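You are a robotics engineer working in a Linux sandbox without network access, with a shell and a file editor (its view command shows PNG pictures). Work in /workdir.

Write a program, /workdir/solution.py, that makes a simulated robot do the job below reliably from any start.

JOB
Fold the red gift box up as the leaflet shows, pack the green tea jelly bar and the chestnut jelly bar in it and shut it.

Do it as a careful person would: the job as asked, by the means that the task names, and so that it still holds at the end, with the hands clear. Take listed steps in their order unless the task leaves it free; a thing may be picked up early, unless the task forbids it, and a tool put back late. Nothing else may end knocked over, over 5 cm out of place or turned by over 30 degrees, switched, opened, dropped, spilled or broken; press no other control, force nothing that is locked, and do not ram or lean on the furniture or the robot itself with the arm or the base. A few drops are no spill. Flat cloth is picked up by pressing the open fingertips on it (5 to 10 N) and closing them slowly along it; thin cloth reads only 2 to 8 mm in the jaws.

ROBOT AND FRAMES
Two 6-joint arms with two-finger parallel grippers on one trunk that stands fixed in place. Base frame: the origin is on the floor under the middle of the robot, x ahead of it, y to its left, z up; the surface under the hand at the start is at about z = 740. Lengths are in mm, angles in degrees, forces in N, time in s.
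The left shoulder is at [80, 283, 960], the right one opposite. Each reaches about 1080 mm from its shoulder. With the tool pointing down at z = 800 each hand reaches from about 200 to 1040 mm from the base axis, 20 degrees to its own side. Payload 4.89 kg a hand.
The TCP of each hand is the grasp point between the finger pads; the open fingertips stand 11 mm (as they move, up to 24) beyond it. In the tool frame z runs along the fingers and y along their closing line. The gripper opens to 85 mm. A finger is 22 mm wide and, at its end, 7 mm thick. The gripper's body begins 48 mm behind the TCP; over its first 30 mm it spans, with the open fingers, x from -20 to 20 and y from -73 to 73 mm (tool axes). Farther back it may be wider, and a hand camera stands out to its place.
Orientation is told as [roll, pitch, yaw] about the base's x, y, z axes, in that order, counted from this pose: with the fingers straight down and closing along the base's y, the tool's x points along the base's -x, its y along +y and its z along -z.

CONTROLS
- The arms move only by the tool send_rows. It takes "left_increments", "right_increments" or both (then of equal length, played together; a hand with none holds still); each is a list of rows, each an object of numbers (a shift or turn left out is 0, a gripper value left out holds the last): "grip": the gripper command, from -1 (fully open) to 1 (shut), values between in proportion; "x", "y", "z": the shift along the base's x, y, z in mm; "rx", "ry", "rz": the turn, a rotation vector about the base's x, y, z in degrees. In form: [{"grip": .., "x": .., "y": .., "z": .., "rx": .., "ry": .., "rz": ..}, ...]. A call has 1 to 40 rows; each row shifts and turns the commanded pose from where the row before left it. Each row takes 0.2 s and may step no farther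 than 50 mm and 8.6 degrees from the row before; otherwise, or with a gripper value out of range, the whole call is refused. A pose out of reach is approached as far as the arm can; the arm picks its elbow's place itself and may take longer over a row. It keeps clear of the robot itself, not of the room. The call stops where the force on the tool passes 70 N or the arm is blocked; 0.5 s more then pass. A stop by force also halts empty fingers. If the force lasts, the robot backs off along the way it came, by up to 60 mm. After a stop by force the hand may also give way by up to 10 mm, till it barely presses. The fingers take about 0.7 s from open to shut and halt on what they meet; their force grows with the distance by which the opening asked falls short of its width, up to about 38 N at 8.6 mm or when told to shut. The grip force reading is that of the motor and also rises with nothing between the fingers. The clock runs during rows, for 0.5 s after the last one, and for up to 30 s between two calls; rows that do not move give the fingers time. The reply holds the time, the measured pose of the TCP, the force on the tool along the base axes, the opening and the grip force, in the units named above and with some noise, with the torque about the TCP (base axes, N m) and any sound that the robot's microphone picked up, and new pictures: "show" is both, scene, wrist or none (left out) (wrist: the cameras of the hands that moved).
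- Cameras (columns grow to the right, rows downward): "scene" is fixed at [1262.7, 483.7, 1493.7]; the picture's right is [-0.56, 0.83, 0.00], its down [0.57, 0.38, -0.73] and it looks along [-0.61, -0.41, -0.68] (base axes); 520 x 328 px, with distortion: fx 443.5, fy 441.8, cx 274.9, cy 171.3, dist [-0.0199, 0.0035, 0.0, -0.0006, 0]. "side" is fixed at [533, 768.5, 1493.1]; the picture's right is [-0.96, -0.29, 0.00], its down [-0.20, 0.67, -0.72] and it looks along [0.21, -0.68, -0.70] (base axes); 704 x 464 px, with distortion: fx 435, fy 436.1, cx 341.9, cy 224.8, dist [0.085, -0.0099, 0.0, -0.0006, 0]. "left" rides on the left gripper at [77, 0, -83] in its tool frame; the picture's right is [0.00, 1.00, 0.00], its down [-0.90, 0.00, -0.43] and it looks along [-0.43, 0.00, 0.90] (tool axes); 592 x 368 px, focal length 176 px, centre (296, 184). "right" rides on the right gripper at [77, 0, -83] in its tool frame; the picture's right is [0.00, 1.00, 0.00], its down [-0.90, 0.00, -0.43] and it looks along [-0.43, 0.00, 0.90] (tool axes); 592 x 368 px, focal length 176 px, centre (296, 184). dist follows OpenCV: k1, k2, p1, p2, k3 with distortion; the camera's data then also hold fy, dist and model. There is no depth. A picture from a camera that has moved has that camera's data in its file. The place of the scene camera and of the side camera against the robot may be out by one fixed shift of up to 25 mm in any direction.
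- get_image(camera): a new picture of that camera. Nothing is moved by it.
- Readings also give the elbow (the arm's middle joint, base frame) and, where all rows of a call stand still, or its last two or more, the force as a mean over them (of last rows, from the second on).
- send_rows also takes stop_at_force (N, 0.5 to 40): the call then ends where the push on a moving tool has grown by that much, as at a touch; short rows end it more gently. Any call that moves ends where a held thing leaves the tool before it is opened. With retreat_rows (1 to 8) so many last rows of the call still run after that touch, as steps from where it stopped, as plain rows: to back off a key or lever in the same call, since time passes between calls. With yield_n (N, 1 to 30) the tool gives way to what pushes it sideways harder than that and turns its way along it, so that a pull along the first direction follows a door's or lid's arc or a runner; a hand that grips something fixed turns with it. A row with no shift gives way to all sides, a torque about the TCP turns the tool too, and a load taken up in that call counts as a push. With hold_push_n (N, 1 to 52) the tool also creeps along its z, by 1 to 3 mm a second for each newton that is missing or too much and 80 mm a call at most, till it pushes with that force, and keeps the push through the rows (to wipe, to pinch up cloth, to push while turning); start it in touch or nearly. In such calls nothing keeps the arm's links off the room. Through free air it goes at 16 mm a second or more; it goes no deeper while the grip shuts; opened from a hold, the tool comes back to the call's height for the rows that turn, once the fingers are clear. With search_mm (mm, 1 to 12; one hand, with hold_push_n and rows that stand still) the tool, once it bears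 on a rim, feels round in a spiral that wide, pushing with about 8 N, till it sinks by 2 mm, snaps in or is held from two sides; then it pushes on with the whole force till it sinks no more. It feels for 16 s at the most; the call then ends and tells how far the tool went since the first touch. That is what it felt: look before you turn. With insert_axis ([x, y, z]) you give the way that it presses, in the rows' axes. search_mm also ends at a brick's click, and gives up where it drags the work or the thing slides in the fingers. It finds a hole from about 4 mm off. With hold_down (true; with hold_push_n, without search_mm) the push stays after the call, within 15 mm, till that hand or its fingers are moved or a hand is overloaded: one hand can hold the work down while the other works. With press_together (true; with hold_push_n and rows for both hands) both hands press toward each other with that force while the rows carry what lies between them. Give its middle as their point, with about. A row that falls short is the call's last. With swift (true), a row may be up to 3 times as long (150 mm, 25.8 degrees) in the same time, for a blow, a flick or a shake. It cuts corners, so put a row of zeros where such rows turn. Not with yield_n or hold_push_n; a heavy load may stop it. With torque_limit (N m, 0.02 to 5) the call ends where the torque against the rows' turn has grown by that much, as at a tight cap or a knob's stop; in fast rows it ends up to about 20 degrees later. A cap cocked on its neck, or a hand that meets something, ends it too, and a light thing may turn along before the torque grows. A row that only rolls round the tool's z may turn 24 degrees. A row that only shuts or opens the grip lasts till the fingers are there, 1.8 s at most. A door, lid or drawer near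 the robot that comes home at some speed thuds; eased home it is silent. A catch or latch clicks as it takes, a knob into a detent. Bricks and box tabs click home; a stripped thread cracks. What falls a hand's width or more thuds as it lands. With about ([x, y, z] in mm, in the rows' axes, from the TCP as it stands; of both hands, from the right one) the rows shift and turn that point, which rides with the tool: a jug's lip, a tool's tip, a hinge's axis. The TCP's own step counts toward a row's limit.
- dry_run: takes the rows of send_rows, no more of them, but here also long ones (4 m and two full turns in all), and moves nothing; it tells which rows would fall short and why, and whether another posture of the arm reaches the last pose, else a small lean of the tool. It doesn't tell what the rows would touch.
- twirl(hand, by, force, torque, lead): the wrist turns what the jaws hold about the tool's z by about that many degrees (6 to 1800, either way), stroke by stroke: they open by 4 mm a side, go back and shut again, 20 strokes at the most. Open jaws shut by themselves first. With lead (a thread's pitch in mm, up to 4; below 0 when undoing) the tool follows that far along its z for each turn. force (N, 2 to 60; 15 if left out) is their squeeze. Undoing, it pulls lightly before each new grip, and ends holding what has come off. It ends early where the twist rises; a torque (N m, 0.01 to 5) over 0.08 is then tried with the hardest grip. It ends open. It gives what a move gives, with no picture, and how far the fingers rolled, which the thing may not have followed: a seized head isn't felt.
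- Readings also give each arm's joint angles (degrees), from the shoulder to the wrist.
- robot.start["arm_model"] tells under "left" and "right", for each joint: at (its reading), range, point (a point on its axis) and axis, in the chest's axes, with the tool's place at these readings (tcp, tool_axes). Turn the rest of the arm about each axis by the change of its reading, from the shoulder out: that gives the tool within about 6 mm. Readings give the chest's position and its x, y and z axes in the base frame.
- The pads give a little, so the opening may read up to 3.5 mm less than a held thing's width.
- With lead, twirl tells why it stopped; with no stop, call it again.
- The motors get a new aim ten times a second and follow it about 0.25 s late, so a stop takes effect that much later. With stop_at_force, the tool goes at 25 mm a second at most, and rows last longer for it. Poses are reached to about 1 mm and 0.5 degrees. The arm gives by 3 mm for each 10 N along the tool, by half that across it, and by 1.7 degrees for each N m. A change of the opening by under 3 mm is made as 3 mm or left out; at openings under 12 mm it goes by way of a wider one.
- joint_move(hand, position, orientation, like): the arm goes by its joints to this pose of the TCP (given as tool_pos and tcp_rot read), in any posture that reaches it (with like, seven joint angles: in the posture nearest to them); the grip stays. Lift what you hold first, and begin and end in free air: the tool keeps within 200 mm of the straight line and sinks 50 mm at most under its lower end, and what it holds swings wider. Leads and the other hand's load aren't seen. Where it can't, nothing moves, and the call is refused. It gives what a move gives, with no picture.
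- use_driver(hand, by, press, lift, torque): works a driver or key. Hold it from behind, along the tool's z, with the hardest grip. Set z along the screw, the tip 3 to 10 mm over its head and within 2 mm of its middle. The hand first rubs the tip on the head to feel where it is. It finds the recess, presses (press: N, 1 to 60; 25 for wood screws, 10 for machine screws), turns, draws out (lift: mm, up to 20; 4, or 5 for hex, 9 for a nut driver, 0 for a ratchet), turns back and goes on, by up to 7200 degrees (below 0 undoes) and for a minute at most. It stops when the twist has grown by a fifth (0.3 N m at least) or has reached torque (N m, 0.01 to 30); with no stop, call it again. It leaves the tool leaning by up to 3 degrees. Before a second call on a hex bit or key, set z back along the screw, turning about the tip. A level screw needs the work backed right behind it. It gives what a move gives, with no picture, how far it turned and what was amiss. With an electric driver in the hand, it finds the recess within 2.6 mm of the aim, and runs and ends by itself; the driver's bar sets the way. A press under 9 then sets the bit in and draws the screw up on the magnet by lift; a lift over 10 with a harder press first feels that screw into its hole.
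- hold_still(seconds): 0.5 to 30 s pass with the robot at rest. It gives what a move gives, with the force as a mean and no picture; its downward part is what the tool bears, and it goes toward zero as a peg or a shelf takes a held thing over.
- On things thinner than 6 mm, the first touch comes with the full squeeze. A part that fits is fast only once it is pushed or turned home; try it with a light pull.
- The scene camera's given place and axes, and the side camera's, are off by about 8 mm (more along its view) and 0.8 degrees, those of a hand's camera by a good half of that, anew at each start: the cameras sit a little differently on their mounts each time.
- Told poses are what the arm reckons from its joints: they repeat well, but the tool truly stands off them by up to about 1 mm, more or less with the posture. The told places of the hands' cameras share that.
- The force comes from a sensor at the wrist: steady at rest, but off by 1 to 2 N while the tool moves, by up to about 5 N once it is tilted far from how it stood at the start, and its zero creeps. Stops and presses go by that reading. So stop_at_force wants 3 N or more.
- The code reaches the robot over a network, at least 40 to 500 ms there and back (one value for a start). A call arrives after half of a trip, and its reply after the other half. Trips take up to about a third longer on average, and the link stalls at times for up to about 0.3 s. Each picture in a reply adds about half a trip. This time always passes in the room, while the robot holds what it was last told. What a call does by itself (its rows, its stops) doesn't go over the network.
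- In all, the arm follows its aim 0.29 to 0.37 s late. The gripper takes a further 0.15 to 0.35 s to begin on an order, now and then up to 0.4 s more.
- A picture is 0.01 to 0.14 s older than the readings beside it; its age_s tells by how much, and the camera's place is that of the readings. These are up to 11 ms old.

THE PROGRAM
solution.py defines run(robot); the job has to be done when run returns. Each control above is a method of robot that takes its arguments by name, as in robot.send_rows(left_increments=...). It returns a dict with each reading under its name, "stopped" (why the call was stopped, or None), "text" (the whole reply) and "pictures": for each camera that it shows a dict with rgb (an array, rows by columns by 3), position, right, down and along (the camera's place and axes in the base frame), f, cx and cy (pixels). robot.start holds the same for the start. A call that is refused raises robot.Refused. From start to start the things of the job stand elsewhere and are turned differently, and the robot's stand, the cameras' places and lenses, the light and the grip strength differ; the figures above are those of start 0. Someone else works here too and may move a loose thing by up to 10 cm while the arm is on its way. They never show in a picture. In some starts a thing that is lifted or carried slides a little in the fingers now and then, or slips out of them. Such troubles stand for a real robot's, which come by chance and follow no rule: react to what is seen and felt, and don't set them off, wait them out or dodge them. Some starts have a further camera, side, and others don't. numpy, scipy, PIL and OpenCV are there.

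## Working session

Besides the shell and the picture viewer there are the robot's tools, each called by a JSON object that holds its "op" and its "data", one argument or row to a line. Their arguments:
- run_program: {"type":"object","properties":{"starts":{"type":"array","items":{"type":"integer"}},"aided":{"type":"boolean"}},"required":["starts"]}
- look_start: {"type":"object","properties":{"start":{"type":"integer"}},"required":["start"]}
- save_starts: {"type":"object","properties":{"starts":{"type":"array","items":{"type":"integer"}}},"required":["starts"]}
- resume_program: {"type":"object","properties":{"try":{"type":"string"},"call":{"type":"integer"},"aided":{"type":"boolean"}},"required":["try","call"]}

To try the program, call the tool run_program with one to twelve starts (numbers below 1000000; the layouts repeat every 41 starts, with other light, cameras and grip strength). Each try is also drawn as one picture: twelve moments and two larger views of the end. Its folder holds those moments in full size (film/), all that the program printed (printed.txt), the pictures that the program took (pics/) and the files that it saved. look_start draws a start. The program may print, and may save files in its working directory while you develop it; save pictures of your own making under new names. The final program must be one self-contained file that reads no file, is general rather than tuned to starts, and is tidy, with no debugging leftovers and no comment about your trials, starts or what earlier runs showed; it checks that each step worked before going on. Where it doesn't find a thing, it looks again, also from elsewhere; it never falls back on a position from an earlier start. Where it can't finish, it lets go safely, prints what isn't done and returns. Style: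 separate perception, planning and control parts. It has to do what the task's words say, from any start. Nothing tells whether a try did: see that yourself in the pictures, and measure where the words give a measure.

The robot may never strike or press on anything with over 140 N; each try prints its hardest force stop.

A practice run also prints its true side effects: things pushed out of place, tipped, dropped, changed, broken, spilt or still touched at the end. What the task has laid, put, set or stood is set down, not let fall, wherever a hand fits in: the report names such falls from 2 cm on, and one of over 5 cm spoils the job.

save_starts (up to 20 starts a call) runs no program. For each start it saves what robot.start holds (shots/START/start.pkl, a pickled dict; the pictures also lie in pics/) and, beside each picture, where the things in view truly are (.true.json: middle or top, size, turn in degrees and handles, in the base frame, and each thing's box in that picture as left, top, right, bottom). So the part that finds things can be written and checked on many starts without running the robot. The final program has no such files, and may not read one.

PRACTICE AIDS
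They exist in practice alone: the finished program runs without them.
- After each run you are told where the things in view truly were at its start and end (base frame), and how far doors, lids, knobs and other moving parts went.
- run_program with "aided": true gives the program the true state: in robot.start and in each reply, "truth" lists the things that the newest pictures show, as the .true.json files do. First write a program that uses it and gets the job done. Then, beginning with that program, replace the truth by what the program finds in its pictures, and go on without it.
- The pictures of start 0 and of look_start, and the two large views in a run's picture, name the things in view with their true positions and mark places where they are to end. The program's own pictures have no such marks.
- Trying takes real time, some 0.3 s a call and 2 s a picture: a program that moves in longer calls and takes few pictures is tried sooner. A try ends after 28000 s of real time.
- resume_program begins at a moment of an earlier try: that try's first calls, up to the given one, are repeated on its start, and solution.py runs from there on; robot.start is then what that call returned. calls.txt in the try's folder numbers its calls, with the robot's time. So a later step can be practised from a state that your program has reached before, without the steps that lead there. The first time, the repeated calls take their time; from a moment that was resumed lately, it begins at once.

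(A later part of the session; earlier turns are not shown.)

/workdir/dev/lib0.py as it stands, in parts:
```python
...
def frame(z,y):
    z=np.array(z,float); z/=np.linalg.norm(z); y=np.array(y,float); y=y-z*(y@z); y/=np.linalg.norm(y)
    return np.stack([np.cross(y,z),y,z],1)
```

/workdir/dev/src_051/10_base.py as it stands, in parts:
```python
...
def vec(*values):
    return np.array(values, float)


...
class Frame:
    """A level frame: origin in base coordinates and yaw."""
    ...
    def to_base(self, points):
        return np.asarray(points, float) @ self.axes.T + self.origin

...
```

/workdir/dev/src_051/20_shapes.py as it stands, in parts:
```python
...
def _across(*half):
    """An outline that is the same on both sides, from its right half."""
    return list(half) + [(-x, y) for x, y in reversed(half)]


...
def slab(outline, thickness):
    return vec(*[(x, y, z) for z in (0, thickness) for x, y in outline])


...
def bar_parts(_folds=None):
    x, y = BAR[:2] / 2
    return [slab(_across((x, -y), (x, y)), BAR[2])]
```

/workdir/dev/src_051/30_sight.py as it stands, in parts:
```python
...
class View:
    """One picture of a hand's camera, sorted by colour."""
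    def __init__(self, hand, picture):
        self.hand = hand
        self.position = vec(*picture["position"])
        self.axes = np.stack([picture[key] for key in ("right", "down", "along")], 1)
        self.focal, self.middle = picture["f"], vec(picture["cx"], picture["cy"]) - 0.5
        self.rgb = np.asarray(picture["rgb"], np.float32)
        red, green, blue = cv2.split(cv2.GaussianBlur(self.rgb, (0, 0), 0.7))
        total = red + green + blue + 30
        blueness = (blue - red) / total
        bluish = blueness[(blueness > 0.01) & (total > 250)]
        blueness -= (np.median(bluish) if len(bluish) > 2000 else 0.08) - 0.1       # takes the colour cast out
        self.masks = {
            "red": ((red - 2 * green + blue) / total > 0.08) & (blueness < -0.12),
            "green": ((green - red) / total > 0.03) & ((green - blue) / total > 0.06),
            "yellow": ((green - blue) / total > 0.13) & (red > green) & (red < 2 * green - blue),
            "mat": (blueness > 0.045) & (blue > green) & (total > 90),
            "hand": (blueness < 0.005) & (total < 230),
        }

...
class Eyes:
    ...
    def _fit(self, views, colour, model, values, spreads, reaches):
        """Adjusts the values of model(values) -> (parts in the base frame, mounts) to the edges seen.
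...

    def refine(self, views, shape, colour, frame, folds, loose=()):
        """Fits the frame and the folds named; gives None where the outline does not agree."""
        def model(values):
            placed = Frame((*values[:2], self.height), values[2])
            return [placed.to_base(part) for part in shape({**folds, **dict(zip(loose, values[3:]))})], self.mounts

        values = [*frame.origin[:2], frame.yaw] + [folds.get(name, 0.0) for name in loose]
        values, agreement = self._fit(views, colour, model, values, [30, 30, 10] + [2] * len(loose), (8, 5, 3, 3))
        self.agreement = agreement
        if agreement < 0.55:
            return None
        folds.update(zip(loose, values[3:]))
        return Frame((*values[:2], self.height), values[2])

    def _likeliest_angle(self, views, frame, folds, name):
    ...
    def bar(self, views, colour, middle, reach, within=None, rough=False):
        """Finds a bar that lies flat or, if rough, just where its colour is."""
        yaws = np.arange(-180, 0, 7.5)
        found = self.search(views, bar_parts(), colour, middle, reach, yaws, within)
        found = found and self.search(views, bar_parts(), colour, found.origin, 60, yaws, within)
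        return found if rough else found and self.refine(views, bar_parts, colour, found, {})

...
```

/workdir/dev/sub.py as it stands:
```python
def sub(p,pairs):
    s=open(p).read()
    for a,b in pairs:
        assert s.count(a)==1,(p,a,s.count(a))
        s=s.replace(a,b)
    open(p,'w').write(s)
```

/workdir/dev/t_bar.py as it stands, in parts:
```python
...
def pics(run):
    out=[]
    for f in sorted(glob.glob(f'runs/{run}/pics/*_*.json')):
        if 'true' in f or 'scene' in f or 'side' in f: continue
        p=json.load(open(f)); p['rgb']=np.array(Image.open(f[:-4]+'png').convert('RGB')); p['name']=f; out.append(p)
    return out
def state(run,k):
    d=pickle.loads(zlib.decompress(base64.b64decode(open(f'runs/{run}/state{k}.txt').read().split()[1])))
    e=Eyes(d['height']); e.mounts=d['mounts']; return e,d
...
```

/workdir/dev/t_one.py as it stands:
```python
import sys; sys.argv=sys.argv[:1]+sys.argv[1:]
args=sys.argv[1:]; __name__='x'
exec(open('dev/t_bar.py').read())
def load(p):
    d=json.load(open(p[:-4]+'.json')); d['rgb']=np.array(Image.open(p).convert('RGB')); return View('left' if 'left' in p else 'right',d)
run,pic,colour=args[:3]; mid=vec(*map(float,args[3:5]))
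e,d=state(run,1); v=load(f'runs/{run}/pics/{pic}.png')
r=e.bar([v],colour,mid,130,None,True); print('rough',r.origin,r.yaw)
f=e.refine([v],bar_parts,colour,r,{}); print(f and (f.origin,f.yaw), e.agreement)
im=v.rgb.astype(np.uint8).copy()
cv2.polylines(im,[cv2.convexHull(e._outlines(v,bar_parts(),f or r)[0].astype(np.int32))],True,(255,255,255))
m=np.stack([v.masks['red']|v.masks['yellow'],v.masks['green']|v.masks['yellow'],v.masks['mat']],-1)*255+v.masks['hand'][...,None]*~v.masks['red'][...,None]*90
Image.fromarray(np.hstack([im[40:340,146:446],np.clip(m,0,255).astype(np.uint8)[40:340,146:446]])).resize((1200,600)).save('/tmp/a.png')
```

View /tmp/a.png

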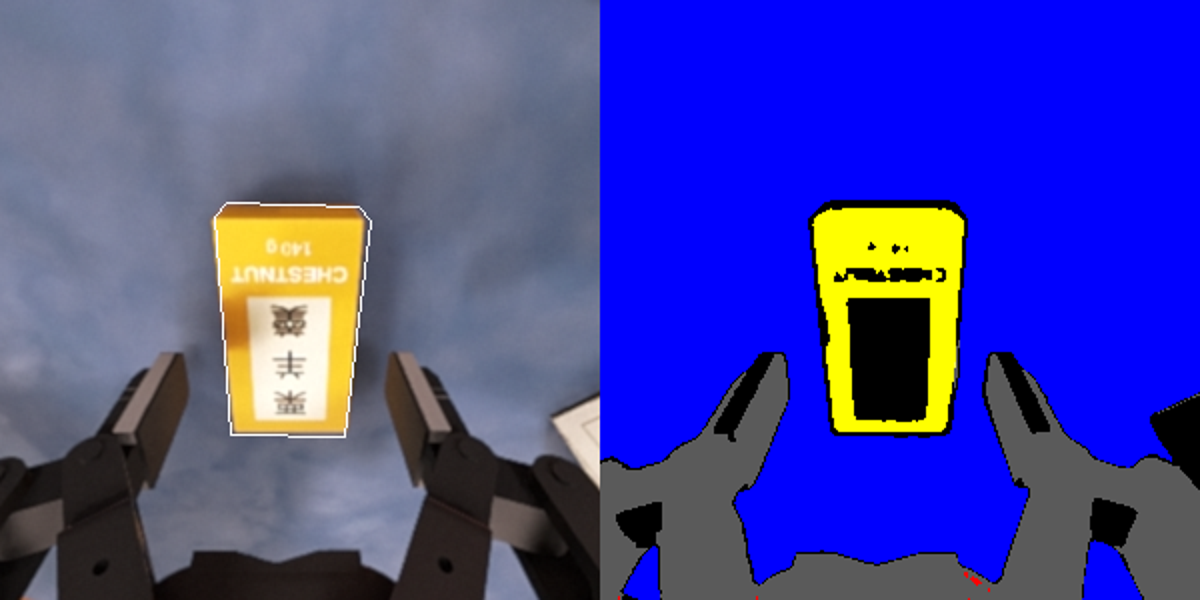

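```bash
cd /workdir; cat > dev/t_close.py <<'EOF'
import sys; args=sys.argv[1:]; __name__='x'
exec(open('dev/t_bar.py').read())
import os
for run in args:
    ks=[k for k in (11,1) if os.path.exists(f'runs/{run}/state{k}.txt')]
    if not ks: continue
    e,d=state(run,ks[0]); line=run; n=0
    for p in pics(run):
        z=p['position'][2]-e.height
        if abs(p['along'][2]+0.9)<0.02 and (abs(z-137)<4 or abs(z-181)<4 or abs(z-241)<4):
            hand='left' if 'left' in p['name'] else 'right'; v=View(hand,p)
            a=vec(*p['along']); mid=vec(*p['position'])+a*vec(1,1,0)/np.linalg.norm(a[:2])*77
            cols=['green' if hand=='left' else 'yellow']
            if z>230 and hand=='right': cols.append('green')
            for c in cols:
                r=e.bar([v],c,mid,130,None,True); e.agreement=0
                if r: f=e.refine([v],bar_parts,c,r,{})
                line+=f" {os.path.basename(p['name'])[:3]}{c[0]}{z:.0f}:{e.agreement:.2f}"+('*' if e.agreement<0.62 else '')
            n+=1
            if n>11: break
    print(line)
EOF
python3 dev/t_close.py $(ls runs | grep -E '^05[156]_') 2>&1 | cut -c1-330
```

```text
051_start1 025g182:0.88 027g138:0.75 293g182:0.80 295g138:0.82 310g243:2.43 316y182:0.84 318y139:0.76 333y242:1.46 333g242:1.20
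051_start12 025g181:0.81 027g139:0.78 055y183:1.00 057y139:1.00 322g181:0.83 324g138:0.82 339g241:2.35 345y182:0.85 347y138:0.91 362y243:1.28 362g243:1.52
051_start19 025y184:1.00 027y138:0.84 307g183:0.83 309g138:0.97 324g242:2.43 330y182:0.84 333y140:0.84 348y243:1.27 348g243:1.67 354g181:3.68 356g139:3.64 371y243:1.21 371g243:1.52
051_start20 025g182:0.80 027g139:0.64 042y182:1.00 044y139:0.95 318g182:0.80 320g139:0.73 335g243:2.33 341y183:0.94 343y139:0.84 358y243:1.30 358g243:1.58
051_start23 275g183:0.80 277g138:0.88 292g241:2.03 299y182:1.00 301y139:0.65 304y183:1.00 306y139:1.00 321y243:1.09 321g243:1.81
051_start27 025g182:0.81 027g138:0.78 303g182:0.81 305g138:0.50* 312g241:0.00* 319g182:0.86 321g138:0.78 336g242:2.09 352y243:0.00* 352g243:1.58 361y184:1.00 363y139:0.97 378y243:1.30 378g243:1.65
051_start4 024g182:0.83 027g138:0.82 030g183:0.84 032g137:0.96 047y182:0.55* 049y138:0.98 314g182:0.84 317g138:0.78 332g241:2.38 338y184:0.92 340y138:0.84 355y242:1.24 355g242:1.57
051_start9 024y183:1.00 027y139:1.00 295g182:0.82 297g138:0.92 312g242:2.38 318y182:1.00 321y139:0.94 336y243:1.14 336g243:2.03
056_start15 024y183:0.84 027y139:0.51* 035y183:0.84 038y139:0.51* 046y182:0.84 049y140:0.54* 057y183:0.84 060y139:0.64 068y183:0.83 071y139:0.51* 079y183:0.83 082y139:0.51*
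056_start17 025g182:0.82 027g138:0.58* 296g182:0.80 298g138:0.50* 306g243:0.00* 315g183:0.80 317g138:0.58* 332g241:2.42 339y183:0.86 341y139:0.91 356y242:1.85 356g242:2.23
056_start18 024g182:0.79 027g137:0.78 041y183:0.84 043y138:0.79 047y183:0.84 049y139:0.84 308g183:0.77 310g138:0.77 325g242:3.00 332y183:0.84 334y138:0.82 349y243:1.27 349g243:1.91
056_start21 024g181:0.83 026g138:1.00 040y183:1.00 042y139:0.82 314g182:0.80 316g137:0.77 331g242:1.97 337y182:0.82 339y139:0.83 354y243:1.19 354g243:1.63
056_start22 266g182:0.82 268g139:0.65 283g243:1.70 290y183:1.00 292y139:1.00 307y244:1.02 307g244:1.16
056_start26 025y183:0.97 027y139:0.99 288g182:0.83 290g137:0.88 305g243:2.70 311y183:0.92 313y139:0.85 328y243:1.22 328g243:1.51
056_start28 024g182:0.80 027g139:0.78 282g183:0.81 284g137:0.77 287g183:0.88 289g139:0.85 306g243:2.96 312g183:3.00 314g138:3.92 329g241:1.79 336y183:1.01 338y139:1.00
056_start43 025y182:1.00 027y139:1.00 292g182:0.84 294g138:0.84 309g241:2.42 315y183:1.00 318y138:0.84 333y242:1.27 333g242:2.48
056_start44 025g182:0.99 027g137:1.00 041y182:1.00 044y138:0.99 358g181:0.83 360g139:0.82 363g182:0.86 365g138:0.83 380g241:2.50 386y182:0.80 388y139:0.84 403y243:1.24 403g243:1.31
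056_start55 025g182:0.79 027g137:0.71 286g182:0.83 288g138:0.73 303g242:2.23 309y182:0.81 311y139:1.01 326y243:1.29 326g243:2.11
```

```bash
cd /workdir; cat > dev/t_size.py <<'EOF'
import sys; args=sys.argv[1:]; __name__='x'
exec(open('dev/t_bar.py').read())
import os
for run in args:
    ks=[k for k in (11,1) if os.path.exists(f'runs/{run}/state{k}.txt')]
    if not ks: continue
    e,d=state(run,ks[0]); line=run; n=0
    for p in pics(run):
        z=p['position'][2]-e.height
        if abs(p['along'][2]+0.9)<0.02 and (abs(z-137)<4):
            hand='left' if 'left' in p['name'] else 'right'; v=View(hand,p)
            a=vec(*p['along']); mid=vec(*p['position'])+a*vec(1,1,0)/np.linalg.norm(a[:2])*77
            c='green' if hand=='left' else 'yellow'
            r=e.bar([v],c,mid,130,None,True)
            def model(val):
                pl=Frame((*val[:2],e.height),val[2]); x,y=val[3:5]/2
                return [pl.to_base(slab(_across((x,-y),(x,y)),23))],e.mounts
            val,ag=e._fit([v],c,model,[*r.origin[:2],r.yaw,52,100],[30,30,10,5,5],(8,5,3,3))
            def model2(val):
                pl=Frame((*val[:2],val[3]),val[2])
                return [pl.to_base(bar_parts()[0])],e.mounts
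            val2,ag2=e._fit([v],c,model2,[*r.origin[:2],r.yaw,e.height],[30,30,10,3],(8,5,3,3))
            line+=f" {os.path.basename(p['name'])[:3]}{c[0]} {val[3]:.1f}x{val[4]:.1f} a={ag:.2f} dz={val2[3]-e.height:.1f} a={ag2:.2f} |"
            n+=1
            if n>3: break
    print(line)
EOF
python3 dev/t_size.py $(ls runs | grep -E '^05[156]_') 2>&1 | cut -c1-330
```

```text
051_start1 027g 51.2x98.2 a=0.81 dz=-1.8 a=0.83 | 295g 51.2x97.6 a=0.87 dz=-1.9 a=0.87 | 318y 50.7x96.8 a=1.00 dz=-3.3 a=1.00 |
051_start12 027g 51.2x97.6 a=0.81 dz=-1.9 a=0.81 | 057y 51.4x98.5 a=1.00 dz=-1.4 a=1.00 | 324g 51.2x98.3 a=0.88 dz=-1.8 a=0.88 | 347y 51.4x98.4 a=1.02 dz=-1.6 a=1.00 |
051_start19 027y 51.2x97.7 a=1.00 dz=-2.2 a=1.00 | 309g 51.6x99.0 a=0.97 dz=-1.0 a=0.97 | 333y 51.3x97.7 a=1.00 dz=-2.2 a=1.00 | 356g 52.4x96.4 a=4.44 dz=0.6 a=3.68 |
051_start20 027g 50.9x97.6 a=0.90 dz=-2.4 a=0.89 | 044y 51.4x98.3 a=1.00 dz=-1.7 a=1.00 | 320g 51.0x97.2 a=0.81 dz=-2.2 a=0.80 | 343y 51.3x98.0 a=1.00 dz=-2.1 a=1.00 |
051_start23 277g 51.3x98.2 a=0.88 dz=-1.8 a=0.88 | 301y 50.7x98.7 a=0.90 dz=-2.3 a=0.91 | 306y 51.5x98.9 a=1.00 dz=-1.2 a=1.00 |
051_start27 027g 51.4x98.1 a=0.83 dz=-1.6 a=0.85 | 305g 48.2x98.4 a=0.56 dz=-2.4 a=0.56 | 321g 51.4x97.8 a=0.82 dz=-1.6 a=0.82 | 363y 51.2x98.4 a=1.01 dz=-1.8 a=1.00 |
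051_start4 027g 51.4x98.4 a=0.89 dz=-1.5 a=0.86 | 032g 51.6x98.3 a=0.99 dz=-1.5 a=0.99 | 049y 51.3x98.9 a=0.99 dz=-1.3 a=0.99 | 317g 51.5x97.7 a=0.81 dz=-1.2 a=0.79 |
051_start9 027y 51.8x99.7 a=1.00 dz=-0.4 a=1.00 | 297g 51.6x99.4 a=0.94 dz=-0.8 a=0.94 | 321y 51.8x99.1 a=0.96 dz=-0.6 a=0.94 |
056_start15 027y 50.3x96.4 a=1.00 dz=-3.9 a=1.00 | 038y 50.4x96.3 a=1.01 dz=-4.0 a=1.00 | 049y 50.5x96.6 a=1.00 dz=-3.7 a=1.00 | 060y 50.4x96.1 a=1.00 dz=-4.2 a=1.00 |
056_start17 027g 50.8x96.2 a=0.85 dz=-2.7 a=0.84 | 298g 50.7x96.8 a=0.79 dz=-2.7 a=0.79 | 317g 50.8x96.7 a=0.80 dz=-2.6 a=0.80 | 341y 51.3x98.4 a=1.00 dz=-1.5 a=1.00 |
056_start18 027g 51.5x97.9 a=0.85 dz=-1.4 a=0.85 | 043y 51.3x97.0 a=0.99 dz=-2.3 a=1.00 | 049y 51.3x97.7 a=1.00 dz=-2.0 a=1.00 | 310g 51.6x97.4 a=0.80 dz=-1.2 a=0.78 |
056_start21 026g 51.4x98.7 a=1.00 dz=-1.4 a=1.00 | 042y 51.0x97.7 a=1.00 dz=-2.4 a=1.00 | 316g 51.3x97.9 a=0.80 dz=-1.7 a=0.79 | 339y 51.3x93.7 a=0.94 dz=-2.5 a=1.00 |
056_start22 268g 51.9x96.5 a=0.88 dz=-3.5 a=0.73 | 292y 51.3x98.5 a=1.00 dz=-1.7 a=1.00 |
056_start26 027y 51.3x98.6 a=1.00 dz=-1.6 a=1.00 | 290g 51.8x98.3 a=0.98 dz=-1.2 a=1.01 | 313y 51.3x98.0 a=1.00 dz=-2.1 a=1.00 |
056_start28 027g 51.5x98.2 a=0.78 dz=-1.1 a=0.78 | 284g 51.3x99.1 a=0.80 dz=-1.3 a=0.80 | 289g 51.6x98.6 a=0.85 dz=-1.0 a=0.87 | 314g 52.3x95.9 a=3.92 dz=0.6 a=3.92 |
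056_start43 027y 51.5x99.1 a=1.00 dz=-1.2 a=1.00 | 294g 51.3x98.4 a=0.91 dz=-1.5 a=0.91 | 318y 51.4x98.1 a=1.00 dz=-1.9 a=1.00 |
056_start44 027g 51.9x99.7 a=1.00 dz=-0.2 a=1.00 | 044y 51.4x99.0 a=1.00 dz=-1.2 a=1.00 | 360g 51.4x100.0 a=0.82 dz=-0.8 a=0.79 | 365g 52.0x98.8 a=0.85 dz=-0.3 a=0.83 |
056_start55 027g 51.1x97.3 a=0.80 dz=-2.1 a=0.75 | 288g 51.0x96.7 a=0.81 dz=-2.2 a=0.78 | 311y 51.7x99.0 a=1.00 dz=-0.8 a=1.00 |
```

```bash
cd /workdir; python3 - <<'EOF'
import sys; sys.path.insert(0,'dev')
from sub import sub
sub('src/30_sight.py',[('''    def refine(self, views, shape, colour, frame, folds, loose=()):
        """Fits the frame and the folds named; gives None where the outline does not agree."""
        def model(values):
            placed = Frame((*values[:2], self.height), values[2])
            return [placed.to_base(part) for part in shape({**folds, **dict(zip(loose, values[3:]))})], self.mounts

        values = [*frame.origin[:2], frame.yaw] + [folds.get(name, 0.0) for name in loose]
        values, agreement = self._fit(views, colour, model, values, [30, 30, 10] + [2] * len(loose), (8, 5, 3, 3))
        self.agreement = agreement
        if agreement < 0.55:
            return None
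        folds.update(zip(loose, values[3:]))
        return Frame((*values[:2], self.height), values[2])
''','''    def refine(self, views, shape, colour, frame, folds, loose=(), play=0.01):
        """Fits the frame and the folds named; gives None where the outline does not agree.

        Play in the height makes up for the camera's error along its view, which tells from close by.
        """
        def model(values):
            placed = Frame(values[:3], values[3])
            return [placed.to_base(part) for part in shape({**folds, **dict(zip(loose, values[4:]))})], self.mounts

        values = [*frame.origin[:2], self.height, frame.yaw] + [folds.get(name, 0.0) for name in loose]
        spreads = [30, 30, play, 10] + [2] * len(loose)
        values, self.agreement = self._fit(views, colour, model, values, spreads, (8, 5, 3, 3))
        if self.agreement < 0.55 or abs(values[2] - self.height) > 8:
            return None
        folds.update(zip(loose, values[4:]))
        return Frame((*values[:2], self.height), values[3])
'''),('''found and self.refine(views, bar_parts, colour, found, {})''','''found and self.refine(views, bar_parts, colour, found, {}, play=1.0)''')])
EOF
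sed -i 's/e.refine(\[v\],bar_parts,c,r,{})/e.refine([v],bar_parts,c,r,{},play=1.)/; s/e.refine(\[v\],bar_parts,colour,r,{})/e.refine([v],bar_parts,colour,r,{},play=1.)/' dev/t_close.py dev/t_one.py dev/t_bar.py
grep -E "bar2[56][0-9]" runs/051_start27/log.txt; grep -E "bar[34][0-9] " runs/051_start4/log.txt
python3 -c "
import json
for f in ('runs/051_start27/pics/305_left.json','runs/051_start4/pics/047_right.json'): print(json.load(open(f))['position'],json.load(open(f))['along'])"
```

```text
  bar259 green [620.7 306.2] -90.2 a=0.81 err[-2.3  1.2] -0.2
  bar261 green none
  bar268 green [651.3 255.7] -89.4 a=0.88 err[-0.7  1.7] 0.6
  bar38 yellow [ 803.1 -214.2] -154.3 a=0.55 err[ 0.1 -1.2] -0.3
  bar40 yellow [ 803.7 -214.9] -154.3 a=0.98 err[ 0.7 -1.9] -0.3
[543.5, 307.0, 878.0] [0.4309, -0.0038, -0.9024]
[834.6, -283.0, 922.8] [-0.1889, 0.3866, -0.9027]
```

```bash
cd /workdir; python3 dev/t_one.py 051_start27 305_left green 620 306; cp /tmp/a.png /tmp/a1.png;  python3 dev/t_one.py 051_start4 047_right yellow 803 -214; python3 -c "
from PIL import Image
im=Image.new('RGB',(1200,1200)); im.paste(Image.open('/tmp/a1.png'),(0,0)); im.paste(Image.open('/tmp/a.png'),(0,600)); im.save('/tmp/a.png')"; grep -v get_image runs/051_start27/log.txt | grep -A8 "bar259" | cut -c1-200
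```

```text
rough [652.  258.  740.3] -97.5
(array([652.1, 254.7, 740.3]), -91.14686830901925) 0.5822784810126582
rough [ 803.  -214.   740.6] -157.5
(array([ 803.2, -214.3,  740.6]), -154.27037712739954) 0.5520833333333334
  bar259 green [620.7 306.2] -90.2 a=0.81 err[-2.3  1.2] -0.2
260 t=518.4 l[3] [620.6, 306.3, 794.7] F[-0.3, 0.1, 0.1] g72.4/0.1 (r F[0.3, -0.7, -1.7]) 
  bar261 green none
262 t=522.3 l[12] [620.4, 306.0, 930.5] F[-0.4, -0.1, -0.6] g72.4/0.0 r[12] [582.0, -123.8, 975.5] F[-0.4, -1.0, -1.6] g12.0/0.1 
263 t=525.9 l[14] [582.7, 120.6, 976.0] F[-0.8, 0.2, -0.7] g0.0/23.2 r[14] [582.0, -124.0, 976.6] F[-0.4, -1.8, -1.2] g0.0/23.4 
  look265 [561.8  -0.3] -94.7 a=0.96 err[ 0.8 -0.3] 0.3 
266 t=529.5 l[11] [566.0, 33.6, 958.7] F[-0.1, -0.1, -0.4] g84.8/0.1 (r F[0.1, -1.2, -1.3]) 
267 t=531.2 l[4] [566.1, 34.3, 898.5] F[-0.6, 0.2, 0.0] g84.8/0.0 (r F[-0.3, -1.2, -1.9]) 
  bar268 green [651.3 255.7] -89.4 a=0.88 err[-0.7  1.7] 0.6
```

View /tmp/a.png

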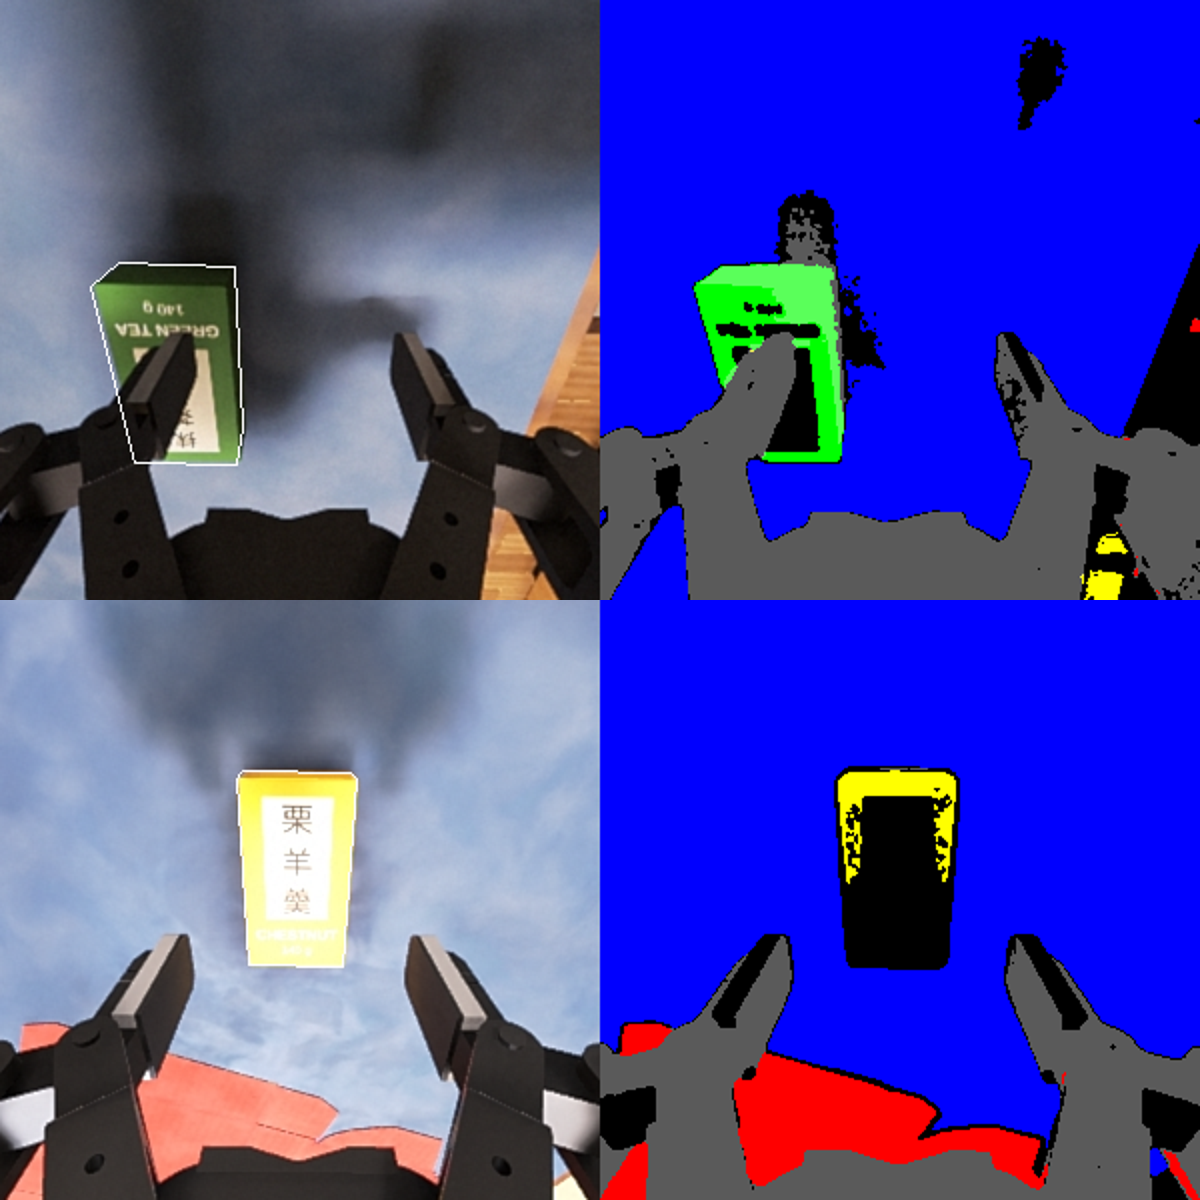

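```bash
cd /workdir; python3 - <<'EOF'
from PIL import Image; import numpy as np
a=np.array(Image.open('runs/051_start4/pics/047_right.png').convert('RGB'))
for r in (135,150,170,190,205,218): print(r,[tuple(int(v) for v in a[r,c]) for c in (272,274,280,295,315,318)])
import sys; sys.path.insert(0,'dev')
from sub import sub
sub('src/30_sight.py',[('''            "yellow": ((green - blue) / total > 0.13) & (red > green) & (red < 2 * green - blue),
''','''            "yellow": ((green - blue) / total > 0.13) & (red > green) & (red < 2 * green - blue)
            | (np.minimum(red, green) > 240) & (green - blue > 45),         # in glare
''')])
EOF
python3 dev/t_one.py 051_start4 047_right yellow 803 -214; python3 dev/t_close.py $(ls runs | grep -E '^05[156]_') 2>&1 | cut -c1-330
```

```text
135 [(254, 248, 70), (254, 248, 69), (255, 244, 69), (255, 238, 70), (255, 255, 103), (255, 254, 106)]
150 [(254, 254, 115), (255, 255, 119), (254, 254, 253), (251, 235, 222), (255, 255, 134), (255, 255, 136)]
170 [(255, 254, 153), (255, 255, 155), (255, 255, 255), (193, 183, 174), (255, 255, 160), (255, 255, 157)]
190 [(255, 255, 169), (254, 255, 169), (255, 255, 250), (230, 217, 202), (255, 254, 170), (255, 254, 163)]
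205 [(255, 255, 178), (255, 255, 211), (255, 255, 218), (255, 255, 225), (255, 255, 189), (255, 252, 181)]
218 [(255, 255, 169), (255, 255, 175), (255, 255, 181), (254, 253, 182), (254, 255, 171), (216, 215, 187)]
rough [ 803.  -214.   740.6] -157.5
(array([ 803.3, -214.4,  740.6]), -154.378950250928) 1.0
051_start1 025g182:0.91 027g138:0.83 293g182:0.82 295g138:0.87 310g243:2.43 316y182:0.84 318y139:1.00 333y242:1.46 333g242:1.28
051_start12 025g181:0.82 027g139:0.80 055y183:1.00 057y139:1.00 322g181:0.84 324g138:0.90 339g241:2.32 345y182:0.90 347y138:1.00 362y243:1.28 362g243:1.66
051_start19 025y184:1.00 027y138:1.00 307g183:0.82 309g138:0.98 324g242:2.52 330y182:0.89 333y140:1.00 348y243:1.24 348g243:1.86 354g181:3.36 356g139:3.72 371y243:1.22 371g243:1.67
051_start20 025g182:0.84 027g139:0.89 042y182:1.01 044y139:1.00 318g182:0.78 320g139:0.79 335g243:2.43 341y183:1.00 343y139:1.00 358y243:1.30 358g243:1.58
051_start23 275g183:0.84 277g138:0.88 292g241:2.09 299y182:1.00 301y139:0.90 304y183:1.00 306y139:1.00 321y243:1.12 321g243:1.83
051_start27 025g182:0.82 027g138:0.85 303g182:0.82 305g138:0.58* 312g241:0.00* 319g182:0.85 321g138:0.80 336g242:2.09 352y243:0.00* 352g243:1.58 361y184:1.00 363y139:1.00 378y243:1.30 378g243:1.65
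051_start4 024g182:0.84 027g138:0.89 030g183:0.84 032g137:0.99 047y182:1.01 049y138:1.00 314g182:0.83 317g138:0.78 332g241:2.38 338y184:1.00 340y138:1.00 355y242:1.24 355g242:1.58
051_start9 024y183:1.00 027y139:1.00 295g182:0.79 297g138:0.94 312g242:2.38 318y182:1.00 321y139:1.00 336y243:1.15 336g243:2.20
056_start15 024y183:1.00 027y139:1.00 035y183:1.00 038y139:1.00 046y182:1.00 049y140:1.00 057y183:0.98 060y139:1.00 068y183:0.92 071y139:1.02 079y183:0.92 082y139:1.00
056_start17 025g182:0.83 027g138:0.83 296g182:0.82 298g138:0.79 306g243:0.00* 315g183:0.81 317g138:0.78 332g241:2.42 339y183:1.00 341y139:1.00 356y242:1.85 356g242:2.48
056_start18 024g182:0.80 027g137:0.84 041y183:0.85 043y138:0.98 047y183:0.93 049y139:1.00 308g183:0.93 310g138:0.77 325g242:3.00 332y183:0.84 334y138:1.00 349y243:1.27 349g243:2.15
056_start21 024g181:0.90 026g138:1.00 040y183:1.00 042y139:1.00 314g182:0.80 316g137:0.79 331g242:1.97 337y182:0.84 339y139:1.00 354y243:1.10 354g243:1.65
056_start22 266g182:0.82 268g139:0.85 283g243:1.70 290y183:1.00 292y139:1.00 307y244:1.02 307g244:1.22
056_start26 025y183:1.00 027y139:1.00 288g182:0.83 290g137:0.97 305g243:2.70 311y183:1.00 313y139:1.00 328y243:1.22 328g243:1.61
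056_start28 024g182:0.81 027g139:0.78 282g183:0.84 284g137:0.79 287g183:0.88 289g139:0.87 306g243:2.96 312g183:3.00 314g138:3.92 329g241:1.79 336y183:1.00 338y139:1.00
056_start43 025y182:1.00 027y139:1.00 292g182:0.84 294g138:0.91 309g241:2.42 315y183:1.00 318y138:1.00 333y242:1.27 333g242:2.50
056_start44 025g182:0.99 027g137:1.00 041y182:1.00 044y138:1.00 358g181:0.83 360g139:0.80 363g182:0.86 365g138:0.83 380g241:2.50 386y182:0.80 388y139:1.00 403y243:1.24 403g243:1.24
056_start55 025g182:0.79 027g137:0.73 286g182:0.84 288g138:0.78 303g242:2.27 309y182:0.82 311y139:1.00 326y243:1.29 326g243:2.35
```

```bash
cd /workdir; grep -v get_image runs/056_start28/log.txt | sed -n '/== 11/,$p' | cut -c1-290; ls runs/056_start28/pics | grep png | tail -32 | tr '\n' ' '
```

```text
== 11 pack the green tea jelly bar after call 235 t=453.2
236 t=455.3 l[3] [584.2, 121.8, 975.9] F[0.3, 0.8, 0.5] g0.0/26.6 r[3] [583.4, -122.4, 976.4] F[-0.6, 2.1, 1.4] g0.0/27.8 
  look238 [563.6  -1.3] -87.8 a=0.97 err[0.6 0.7] 0.2 
239 t=458.8 l[12] [636.4, 304.5, 939.0] F[-0.6, -0.1, -1.1] g84.9/0.1 (r F[-0.4, 2.0, 1.5]) 
240 t=460.5 l[5] [636.9, 304.2, 839.4] F[-0.1, -0.3, -0.5] g71.9/0.1 (r F[-0.5, 1.7, 1.3]) 
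  bar241 green [636.  301.2] -90.0 a=0.81 err[ 0.  -2.8] 0.0
242 t=462.0 l[3] [635.9, 300.8, 794.1] F[-0.2, -0.3, -0.3] g71.9/0.1 (r F[-0.7, 2.0, 1.5]) 
  bar243 green [656.1 356.3] -89.0 a=0.77 err[ 1.1 -2.7] 0.0
244 t=463.1 l[1] [635.8, 301.2, 839.2] F[-0.4, -0.2, -0.9] g71.9/0.1 (r F[-1.0, 1.5, 1.3]) 
245 t=464.6 l[4] [656.0, 356.4, 839.5] F[0.1, 0.0, -1.0] g71.9/0.1 (r F[-1.1, 1.5, 1.2]) 
  bar246 green [655.1 356.5] -89.5 a=0.88 err[ 0.1 -2.5] -0.5
247 t=466.1 l[3] [655.2, 356.7, 794.7] F[0.1, 0.3, -0.6] g71.9/0.1 (r F[-1.2, 2.0, 1.0]) 
  bar248 green [655.7 356.3] -89.5 a=0.85 err[ 0.7 -2.7] -0.5
249 t=467.4 l[2] [656.1, 356.0, 795.1] F[-0.2, 0.5, -0.6] g71.9/0.2 (r F[-1.0, 1.9, 1.3]) 
250 t=469.3 l[6] [656.0, 355.9, 769.5] F[-0.3, 0.0, -0.8] g71.9/0.1 (r F[-1.1, 1.7, 1.4]) 
251 t=472.2 l[6] [655.9, 356.0, 769.6] F[-0.5, 0.3, -0.2] g52.1/19.9 (r F[-1.2, 1.9, 1.0]) 
252 t=476.9 l[20] [563.5, 33.7, 835.5] F[0.0, 0.2, -2.0] g52.1/19.5 (r F[-0.7, 1.9, 1.7]) 
253 t=478.3 l[12] [564.4, 33.5, 828.6] F[-0.3, 0.2, -2.5] g52.1/19.5 (r F[-0.7, 1.8, 1.5]) stopped in row 4 (left hand): F
254 t=481.6 l[9] [559.0, 193.4, 787.0] F[-1.1, -1.8, 2.9] g44.3/3.7 (r F[-0.9, 1.6, 1.5]) stopped in row 9 (left hand): the held thing left the tool; the commanded pose is now the measured one
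255 t=485.1 l[12] [559.6, 193.8, 929.2] F[-0.5, 0.3, -1.1] g45.0/0.1 r[12] [583.5, -122.4, 976.3] F[-1.2, 1.4, 1.3] g12.1/0.0 
256 t=488.6 l[14] [583.1, 121.6, 976.3] F[0.3, 0.9, 0.1] g0.0/25.9 r[14] [583.6, -122.4, 976.3] F[-0.9, 1.7, 1.4] g0.0/27.3 
  look258 none 
259 t=493.2 l[14] [725.8, 220.6, 1130.0] F[-0.4, -1.0, -0.6] g85.2/0.1 r[14] [726.3, -220.2, 1129.7] F[0.1, 0.4, -0.3] g85.2/0.1 
  look261 [569.9 165.4] -113.1 a=0.80 err[ 0.9 -0.6] -0.1 
262 t=495.7 l[5] [585.0, 196.6, 959.1] F[0.1, -0.1, -0.7] g85.2/0.2 (r F[0.4, 0.2, -0.7]) 
263 t=497.2 l[4] [585.8, 196.1, 899.0] F[-0.2, 0.0, -0.5] g85.2/0.0 (r F[0.1, 0.3, -0.1]) 
  bar264 green [583.6 196.6] -87.8 a=2.96 err[ 0.6 -2.4] 0.2
265 t=500.9 l[14] [588.1, 280.1, 976.2] F[0.7, 0.2, 0.5] g0.0/20.5 r[14] [587.7, 35.5, 976.0] F[-0.9, 0.9, 1.2] g0.0/27.1 
  look267 [569.2 166.7] -113.3 a=0.68 err[0.2 0.7] -0.3 
268 t=505.1 l[12] [583.1, 195.8, 939.6] F[0.0, 0.0, -0.6] g85.2/0.0 (r F[-0.5, 1.0, 1.4]) 
269 t=506.9 l[5] [583.2, 196.3, 839.3] F[-0.3, 0.1, -0.3] g60.5/0.0 (r F[-0.9, 1.0, 1.5]) 
  bar270 green [587.4 195.9] -87.9 a=3.00 err[ 4.4 -3.1] 0.1
271 t=508.3 l[3] [587.7, 195.2, 794.8] F[-0.2, -0.1, 0.0] g60.5/0.0 (r F[-0.9, 1.6, 1.3]) 
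  bar272 green [584.4 195.7] -88.0 a=3.92 err[ 1.4 -3.3] 0.0
273 t=509.6 l[2] [584.5, 195.5, 795.3] F[-0.1, 0.0, -0.7] g60.5/0.0 (r F[-1.0, 1.5, 1.2]) 
274 t=511.5 l[6] [584.3, 196.3, 769.3] F[-0.2, 0.1, 0.3] g60.5/0.1 (r F[-0.9, 1.6, 1.2]) 
275 t=513.8 l[6] [584.1, 196.3, 769.4] F[0.1, 0.0, -0.3] g52.1/19.0 (r F[-0.8, 1.4, 1.1]) 
276 t=515.8 l[6] [584.4, 198.5, 780.9] F[-0.2, -0.1, -2.0] g52.1/19.4 (r F[-0.7, 1.5, 1.4]) 
277 t=516.7 l[1] [584.3, 198.5, 779.6] F[-0.5, -0.1, -2.2] g52.1/19.1 (r F[-0.7, 1.2, 1.2]) 
278 t=518.7 l[8] [584.4, 198.4, 770.2] F[0.0, -0.1, -1.9] g52.1/19.5 (r F[-0.6, 1.2, 1.3]) stopped in row 7 (left hand): F
279 t=520.4 l[4] [584.5, 198.4, 770.4] F[0.2, -0.3, -0.6] g58.3/0.1 (r F[-0.7, 1.5, 1.4]) 
280 t=522.2 l[5] [584.6, 199.0, 880.1] F[-0.1, -0.2, -0.7] g58.3/0.0 (r F[-1.0, 1.5, 1.4]) 
281 t=525.1 l[11] [588.2, 281.1, 976.9] F[0.6, 1.1, 0.5] g0.0/26.5 r[11] [587.7, 37.1, 976.0] F[-0.9, 1.5, 1.3] g0.0/26.9 
  look283 [570.  164.3] -115.0 a=0.69 err[0.  0.3] -2.0 
284 t=528.4 l[9] [586.7, 195.6, 958.5] F[-0.4, 0.0, -0.2] g85.2/0.0 (r F[-0.9, 1.3, 1.3]) 
285 t=529.9 l[4] [586.4, 196.1, 898.7] F[-0.5, 0.2, -0.4] g85.2/0.0 (r F[-0.8, 1.7, 1.4]) 
  bar286 green [585.5 196. ] -113.2 a=1.79 err[ 2.5 -3. ] -0.2
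== 12 pack the chestnut jelly bar after call 286 t=529.9
287 t=533.1 l[11] [588.3, 277.7, 976.0] F[0.5, 0.3, 0.2] g0.0/26.9 r[11] [588.3, 33.3, 976.0] F[-0.9, 1.4, 1.1] g0.0/27.4 
  look289 [570.  164.1] -115.0 a=0.68 err[0.  0.1] -2.0 
290 t=536.8 (l F[0.6, 0.2, 0.7]) r[10] [889.2, -278.0, 939.8] F[-0.4, 0.2, 0.1] g85.2/0.1 
291 t=538.5 (l F[0.6, 0.4, 0.6]) r[5] [889.4, -277.6, 839.8] F[0.0, 0.5, 0.4] g71.9/0.0 
  bar292 yellow [ 889.  -278.1] -5.0 a=1.01 err[-1.  -0.1] 0.0
293 t=539.9 (l F[0.8, 0.7, 0.1]) r[3] [888.7, -278.3, 794.4] F[0.1, 0.3, 0.6] g71.9/0.1 
  bar294 yellow [ 888.8 -278.4] -5.0 a=1.00 err[-1.2 -0.4] -0.0
295 t=541.2 (l F[0.8, 0.8, 0.1]) r[2] [888.7, -278.0, 795.5] F[0.3, 0.0, 0.0] g71.9/0.2 
296 t=543.1 (l F[0.7, 0.6, 0.0]) r[6] [888.8, -278.2, 769.9] F[0.9, 0.9, -0.5] g71.9/0.1 
297 t=545.7 (l F[0.5, 0.7, 0.0]) r[6] [888.9, -278.2, 770.1] F[0.4, 1.4, 2.0] g52.1/19.9 
298 t=552.2 (l F[0.2, 0.7, 0.5]) r[29] [558.6, 131.8, 835.7] F[-0.2, -0.3, -1.6] g52.1/19.5 
299 t=555.3 (l F[0.2, 0.7, 0.6]) r[12] [559.2, 132.0, 779.6] F[0.5, 0.5, -0.7] g52.1/19.7 
300 t=557.1 (l F[0.5, 0.6, 0.4]) r[8] [558.9, 131.7, 772.3] F[0.1, 0.6, -0.9] g52.1/20.1 stopped in row 6 (right hand): F
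301 t=559.0 (l F[0.5, 0.8, 0.5]) r[4] [558.9, 131.7, 772.2] F[0.1, 0.9, 0.5] g58.3/0.1 
302 t=560.7 (l F[0.4, 0.7, 0.3]) r[5] [558.6, 131.4, 882.6] F[-0.1, 0.3, -0.4] g58.3/0.0 
303 t=564.6 l[16] [588.3, 277.5, 976.0] F[0.4, 0.6, 0.3] g0.0/27.4 r[16] [588.1, 34.0, 976.2] F[-1.7, 2.1, 1.2] g0.0/26.3 
  look305 [569.5 164.9] -113.6 a=0.66 err[-0.5  0.9] -0.6 
306 t=569.1 (l F[0.2, 1.0, -0.1]) r[14] [557.1, 132.1, 959.5] F[0.2, -0.3, -0.1] g85.2/0.0 
307 t=570.7 (l F[0.4, 0.8, 0.1]) r[4] [557.3, 132.1, 899.2] F[0.2, 0.3, 0.6] g85.2/0.1 
  bar308 green [582.3 201.1] -113.3 a=1.78 err[-0.7  2.1] -0.3
  bar308 yellow [559.8 131.8] -115.3 a=1.35 err[ 0.8 -0.2] -0.3
== 13 shut the lid after call 308 t=570.7
309 t=574.9 l[16] [587.4, 279.3, 976.1] F[0.8, 0.7, 0.3] g0.0/27.2 r[16] [587.8, 35.3, 975.8] F[-1.2, 1.9, 1.6] g0.0/27.0 
  look311 [569.6 164.2] -115.0 a=0.69 err[-0.4  0.2] -2.0 
312 t=580.4 l[19] [451.0, 153.1, 785.5] F[-0.5, 1.5, 0.1] g0.0/26.9 r[19] [645.6, -37.5, 766.2] F[-1.4, 2.0, 2.3] g0.0/27.6 
313 t=581.5 l[2] [464.6, 147.0, 784.4] F[-0.9, 1.2, 0.4] g0.0/27.3 (r F[-1.4, 2.3, 2.4]) 
314 t=588.6 (l F[-38.1, 25.6, 0.5]) r[32] [545.0, 73.7, 870.2] F[36.4, -22.9, 31.4] g0.0/27.1 
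315 t=591.3 l[10] [486.9, 209.9, 872.2] F[-0.6, 0.9, 1.0] g0.0/26.8 (r F[-1.6, 1.7, 1.7]) 
316 t=593.5 l[7] [514.0, 197.6, 840.6] F[-0.6, 1.6, 0.0] g0.0/27.5 (r F[-1.5, 1.8, 1.6]) 
317 t=595.4 l[6] [505.3, 201.6, 821.8] F[0.1, 0.9, 0.7] g0.0/27.3 r[6] [520.2, 88.4, 833.7] F[-1.2, 1.6, 2.5] g0.0/27.0 
318 t=596.9 l[3] [474.5, 215.6, 908.6] F[0.2, 1.3, 0.0] g0.0/27.1 (r F[-0.6, 1.5, 2.2]) 
319 t=600.0 (l F[0.0, 1.4, 0.0]) r[12] [516.3, 90.8, 811.4] F[-1.4, 1.7, 2.7] g0.0/27.8 
320 t=601.9 (l F[0.0, 1.3, 0.0]) r[6] [516.1, 90.9, 901.1] F[-1.2, 1.7, 1.3] g0.0/27.3 
321 t=605.9 l[16] [588.0, 278.0, 976.1] F[0.5, 0.6, 0.3] g0.0/27.7 r[16] [587.7, 33.6, 977.0] F[-1.1, 1.7, 0.7] g0.0/27.4 
  look323 none BW=89/43 LID=91/15 FL=88/57
  look323 none BW=48/43 LID=34/15 FL=48/57
  look323 none BW=27/43 LID=-1/15 FL=58/57
324 t=612.0 l[14] [725.2, 220.3, 1131.2] F[-0.3, -0.1, -0.6] g85.2/0.1 r[14] [725.1, -220.3, 1130.3] F[-0.2, 0.8, 0.4] g84.9/0.0 
  look326 none BW=89/43 LID=91/15 FL=88/57
  look326 none BW=48/43 LID=34/15 FL=48/57
  look326 [469.1 214.2] -117.6 a=0.56 err[-11.9   6.2] 0.4 BW=48/43 LID=4/15 FL=37/57
327 t=618.4 l[14] [486.9, 327.3, 976.4] F[1.0, 1.0, 0.5] g0.0/27.5 r[14] [486.4, 84.2, 976.7] F[-0.6, 1.5, 1.1] g0.0/27.2 
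  look329 none 
330 t=623.1 l[14] [725.6, 220.5, 1129.9] F[-0.3, 0.6, -1.3] g85.2/0.0 r[14] [726.2, -220.7, 1130.3] F[-0.2, 0.9, 0.1] g84.9/0.1 
  look332 none 
333 t=626.4 l[6] [626.0, 330.3, 1129.9] F[0.3, -0.3, -0.3] g85.2/0.2 r[6] [626.6, -329.3, 1129.9] F[0.8, 0.9, 0.0] g84.9/0.0 
  look335 none 
336 t=629.8 l[7] [836.1, 299.5, 1130.9] F[0.4, 0.3, -1.1] g85.2/0.1 r[7] [835.8, -299.9, 1130.7] F[1.0, 0.6, 0.1] g84.9/0.1 
  look338 none 
339 t=633.3 l[7] [836.3, 299.5, 1131.1] F[0.2, 0.2, -1.0] g85.2/0.1 r[7] [835.8, -299.9, 1130.4] F[0.4, 0.9, 0.2] g84.9/0.1 
340 t=637.0 l[15] [487.3, 326.8, 976.4] F[0.9, 0.8, 0.7] g0.0/25.8 r[15] [487.4, 82.0, 976.1] F[-0.5, 2.3, 1.3] g0.0/28.0 
  look342 none BW=89/43 LID=91/15 FL=88/57
  look342 [480.4 209.1] -118.2 a=0.85 err[-0.6  1.1] -0.2 BW=41/43 LID=17/15 FL=57/57
  look342 [480.4 209. ] -118.2 a=0.84 err[-0.6  1. ] -0.2 BW=43/43 LID=15/15 FL=59/57
343 t=639.9 l[3] [497.7, 322.0, 975.5] F[1.1, 0.9, 0.2] g0.0/26.2 r[3] [498.4, 77.6, 976.1] F[-1.3, 2.0, 1.3] g0.0/27.4 
  look345 [480.3 209.2] -118.3 a=0.85 err[-0.7  1.2] -0.3 
346 t=642.6 l[19] [368.4, 221.9, 912.4] F[0.0, 1.7, 0.3] g0.0/25.9 r[19] [521.6, 37.0, 941.7] F[-1.7, 1.9, 2.0] g0.0/27.4 left hand out of reach, approached as far as the arm can: row 8 (row 8: the arm would meet the robot's body; short by 22.0 mm and 7.0 degrees)
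347 t=645.1 l[7] [368.0, 222.2, 930.8] F[-0.2, 1.5, 0.2] g12.1/0.0 r[7] [521.5, 37.1, 941.6] F[-1.3, 2.1, 2.2] g12.1/0.1 
348 t=647.9 l[10] [498.4, 321.9, 975.9] F[0.8, 0.4, 0.7] g0.0/27.6 r[10] [497.4, 77.7, 976.1] F[-0.9, 1.7, 1.1] g0.0/27.0 
  look350 none BW=89/43 LID=91/15 FL=88/57
  look350 [480.3 209. ] -118.3 a=0.83 err[-0.7  1. ] -0.3 BW=41/43 LID=18/15 FL=56/57
  look350 [480.3 209. ] -118.3 a=0.84 err[-0.7  1. ] -0.3 BW=42/43 LID=17/15 FL=57/57
FAILED it did not work in several tries
312_left.png 314_left.png 325_left.png 326_right.png 329_left.png 331_left.png 332_right.png 336_right.png 338_right.png 348_left.png 349_right.png 353_right.png 355_left.png 356_right.png 368_left.png 369_right.png 371_left.png 372_right.png 374_left.png 375_right.png 377_left.png 378_right.png 380_left.png 381_right.png 383_left.png 384_right.png 388_left.png 389_right.png 391_left.png 392_right.png 396_left.png 397_right.png 
```

```bash
cd /workdir; python3 - <<'EOF'
import pickle
for n in (238,261,267,311):
    d=pickle.load(open(f'runs/056_start28/look{n}.pkl','rb'))
    print(n,{k:(round(float(v)),round(d['truth'][k]['now']) if k in d['truth'] else None) for k,v in d['folds'].items()})
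from PIL import Image; import numpy as np
d=pickle.load(open('runs/056_start28/look311.pkl','rb')); e=pickle.load(open('runs/056_start28/look323.pkl','rb'))
Image.fromarray(np.vstack([np.hstack([x['pics']['left']['rgb'],x['pics']['right']['rgb']]) for x in (d,e)])).resize((1776,1104),Image.LANCZOS).save('/tmp/a.png')
EOF
```

```text
238 {'left side': (87, 89), 'left front ear': (90, 90), 'left back ear': (89, 88), 'right side': (90, 89), 'right front ear': (90, 90), 'right back ear': (92, 90), 'front wall': (88, 90), 'wall top': (87, 86), 'inner wall': (92, 93), 'left wing': (91, 87), 'right wing': (90, 87), 'flap': (58, 57), 'back wall': (27, 27), 'lid': (-1, -1)}
261 {'left side': (87, 91), 'left front ear': (90, 90), 'left back ear': (89, 88), 'right side': (90, 89), 'right front ear': (90, 90), 'right back ear': (92, 89), 'front wall': (88, 90), 'wall top': (87, 86), 'inner wall': (92, 93), 'left wing': (91, 86), 'right wing': (90, 86), 'flap': (58, 57), 'back wall': (27, 25), 'lid': (-1, -2)}
267 {'left side': (87, 91), 'left front ear': (90, 90), 'left back ear': (89, 88), 'right side': (90, 89), 'right front ear': (90, 90), 'right back ear': (92, 89), 'front wall': (88, 90), 'wall top': (87, 86), 'inner wall': (92, 93), 'left wing': (91, 86), 'right wing': (90, 86), 'flap': (58, 57), 'back wall': (27, 25), 'lid': (-1, -2)}
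311 {'left side': (87, 91), 'left front ear': (90, 90), 'left back ear': (89, 88), 'right side': (90, 89), 'right front ear': (90, 90), 'right back ear': (92, 89), 'front wall': (88, 90), 'wall top': (87, 86), 'inner wall': (92, 93), 'left wing': (91, 86), 'right wing': (90, 86), 'flap': (58, 57), 'back wall': (27, 25), 'lid': (-1, -2)}
```

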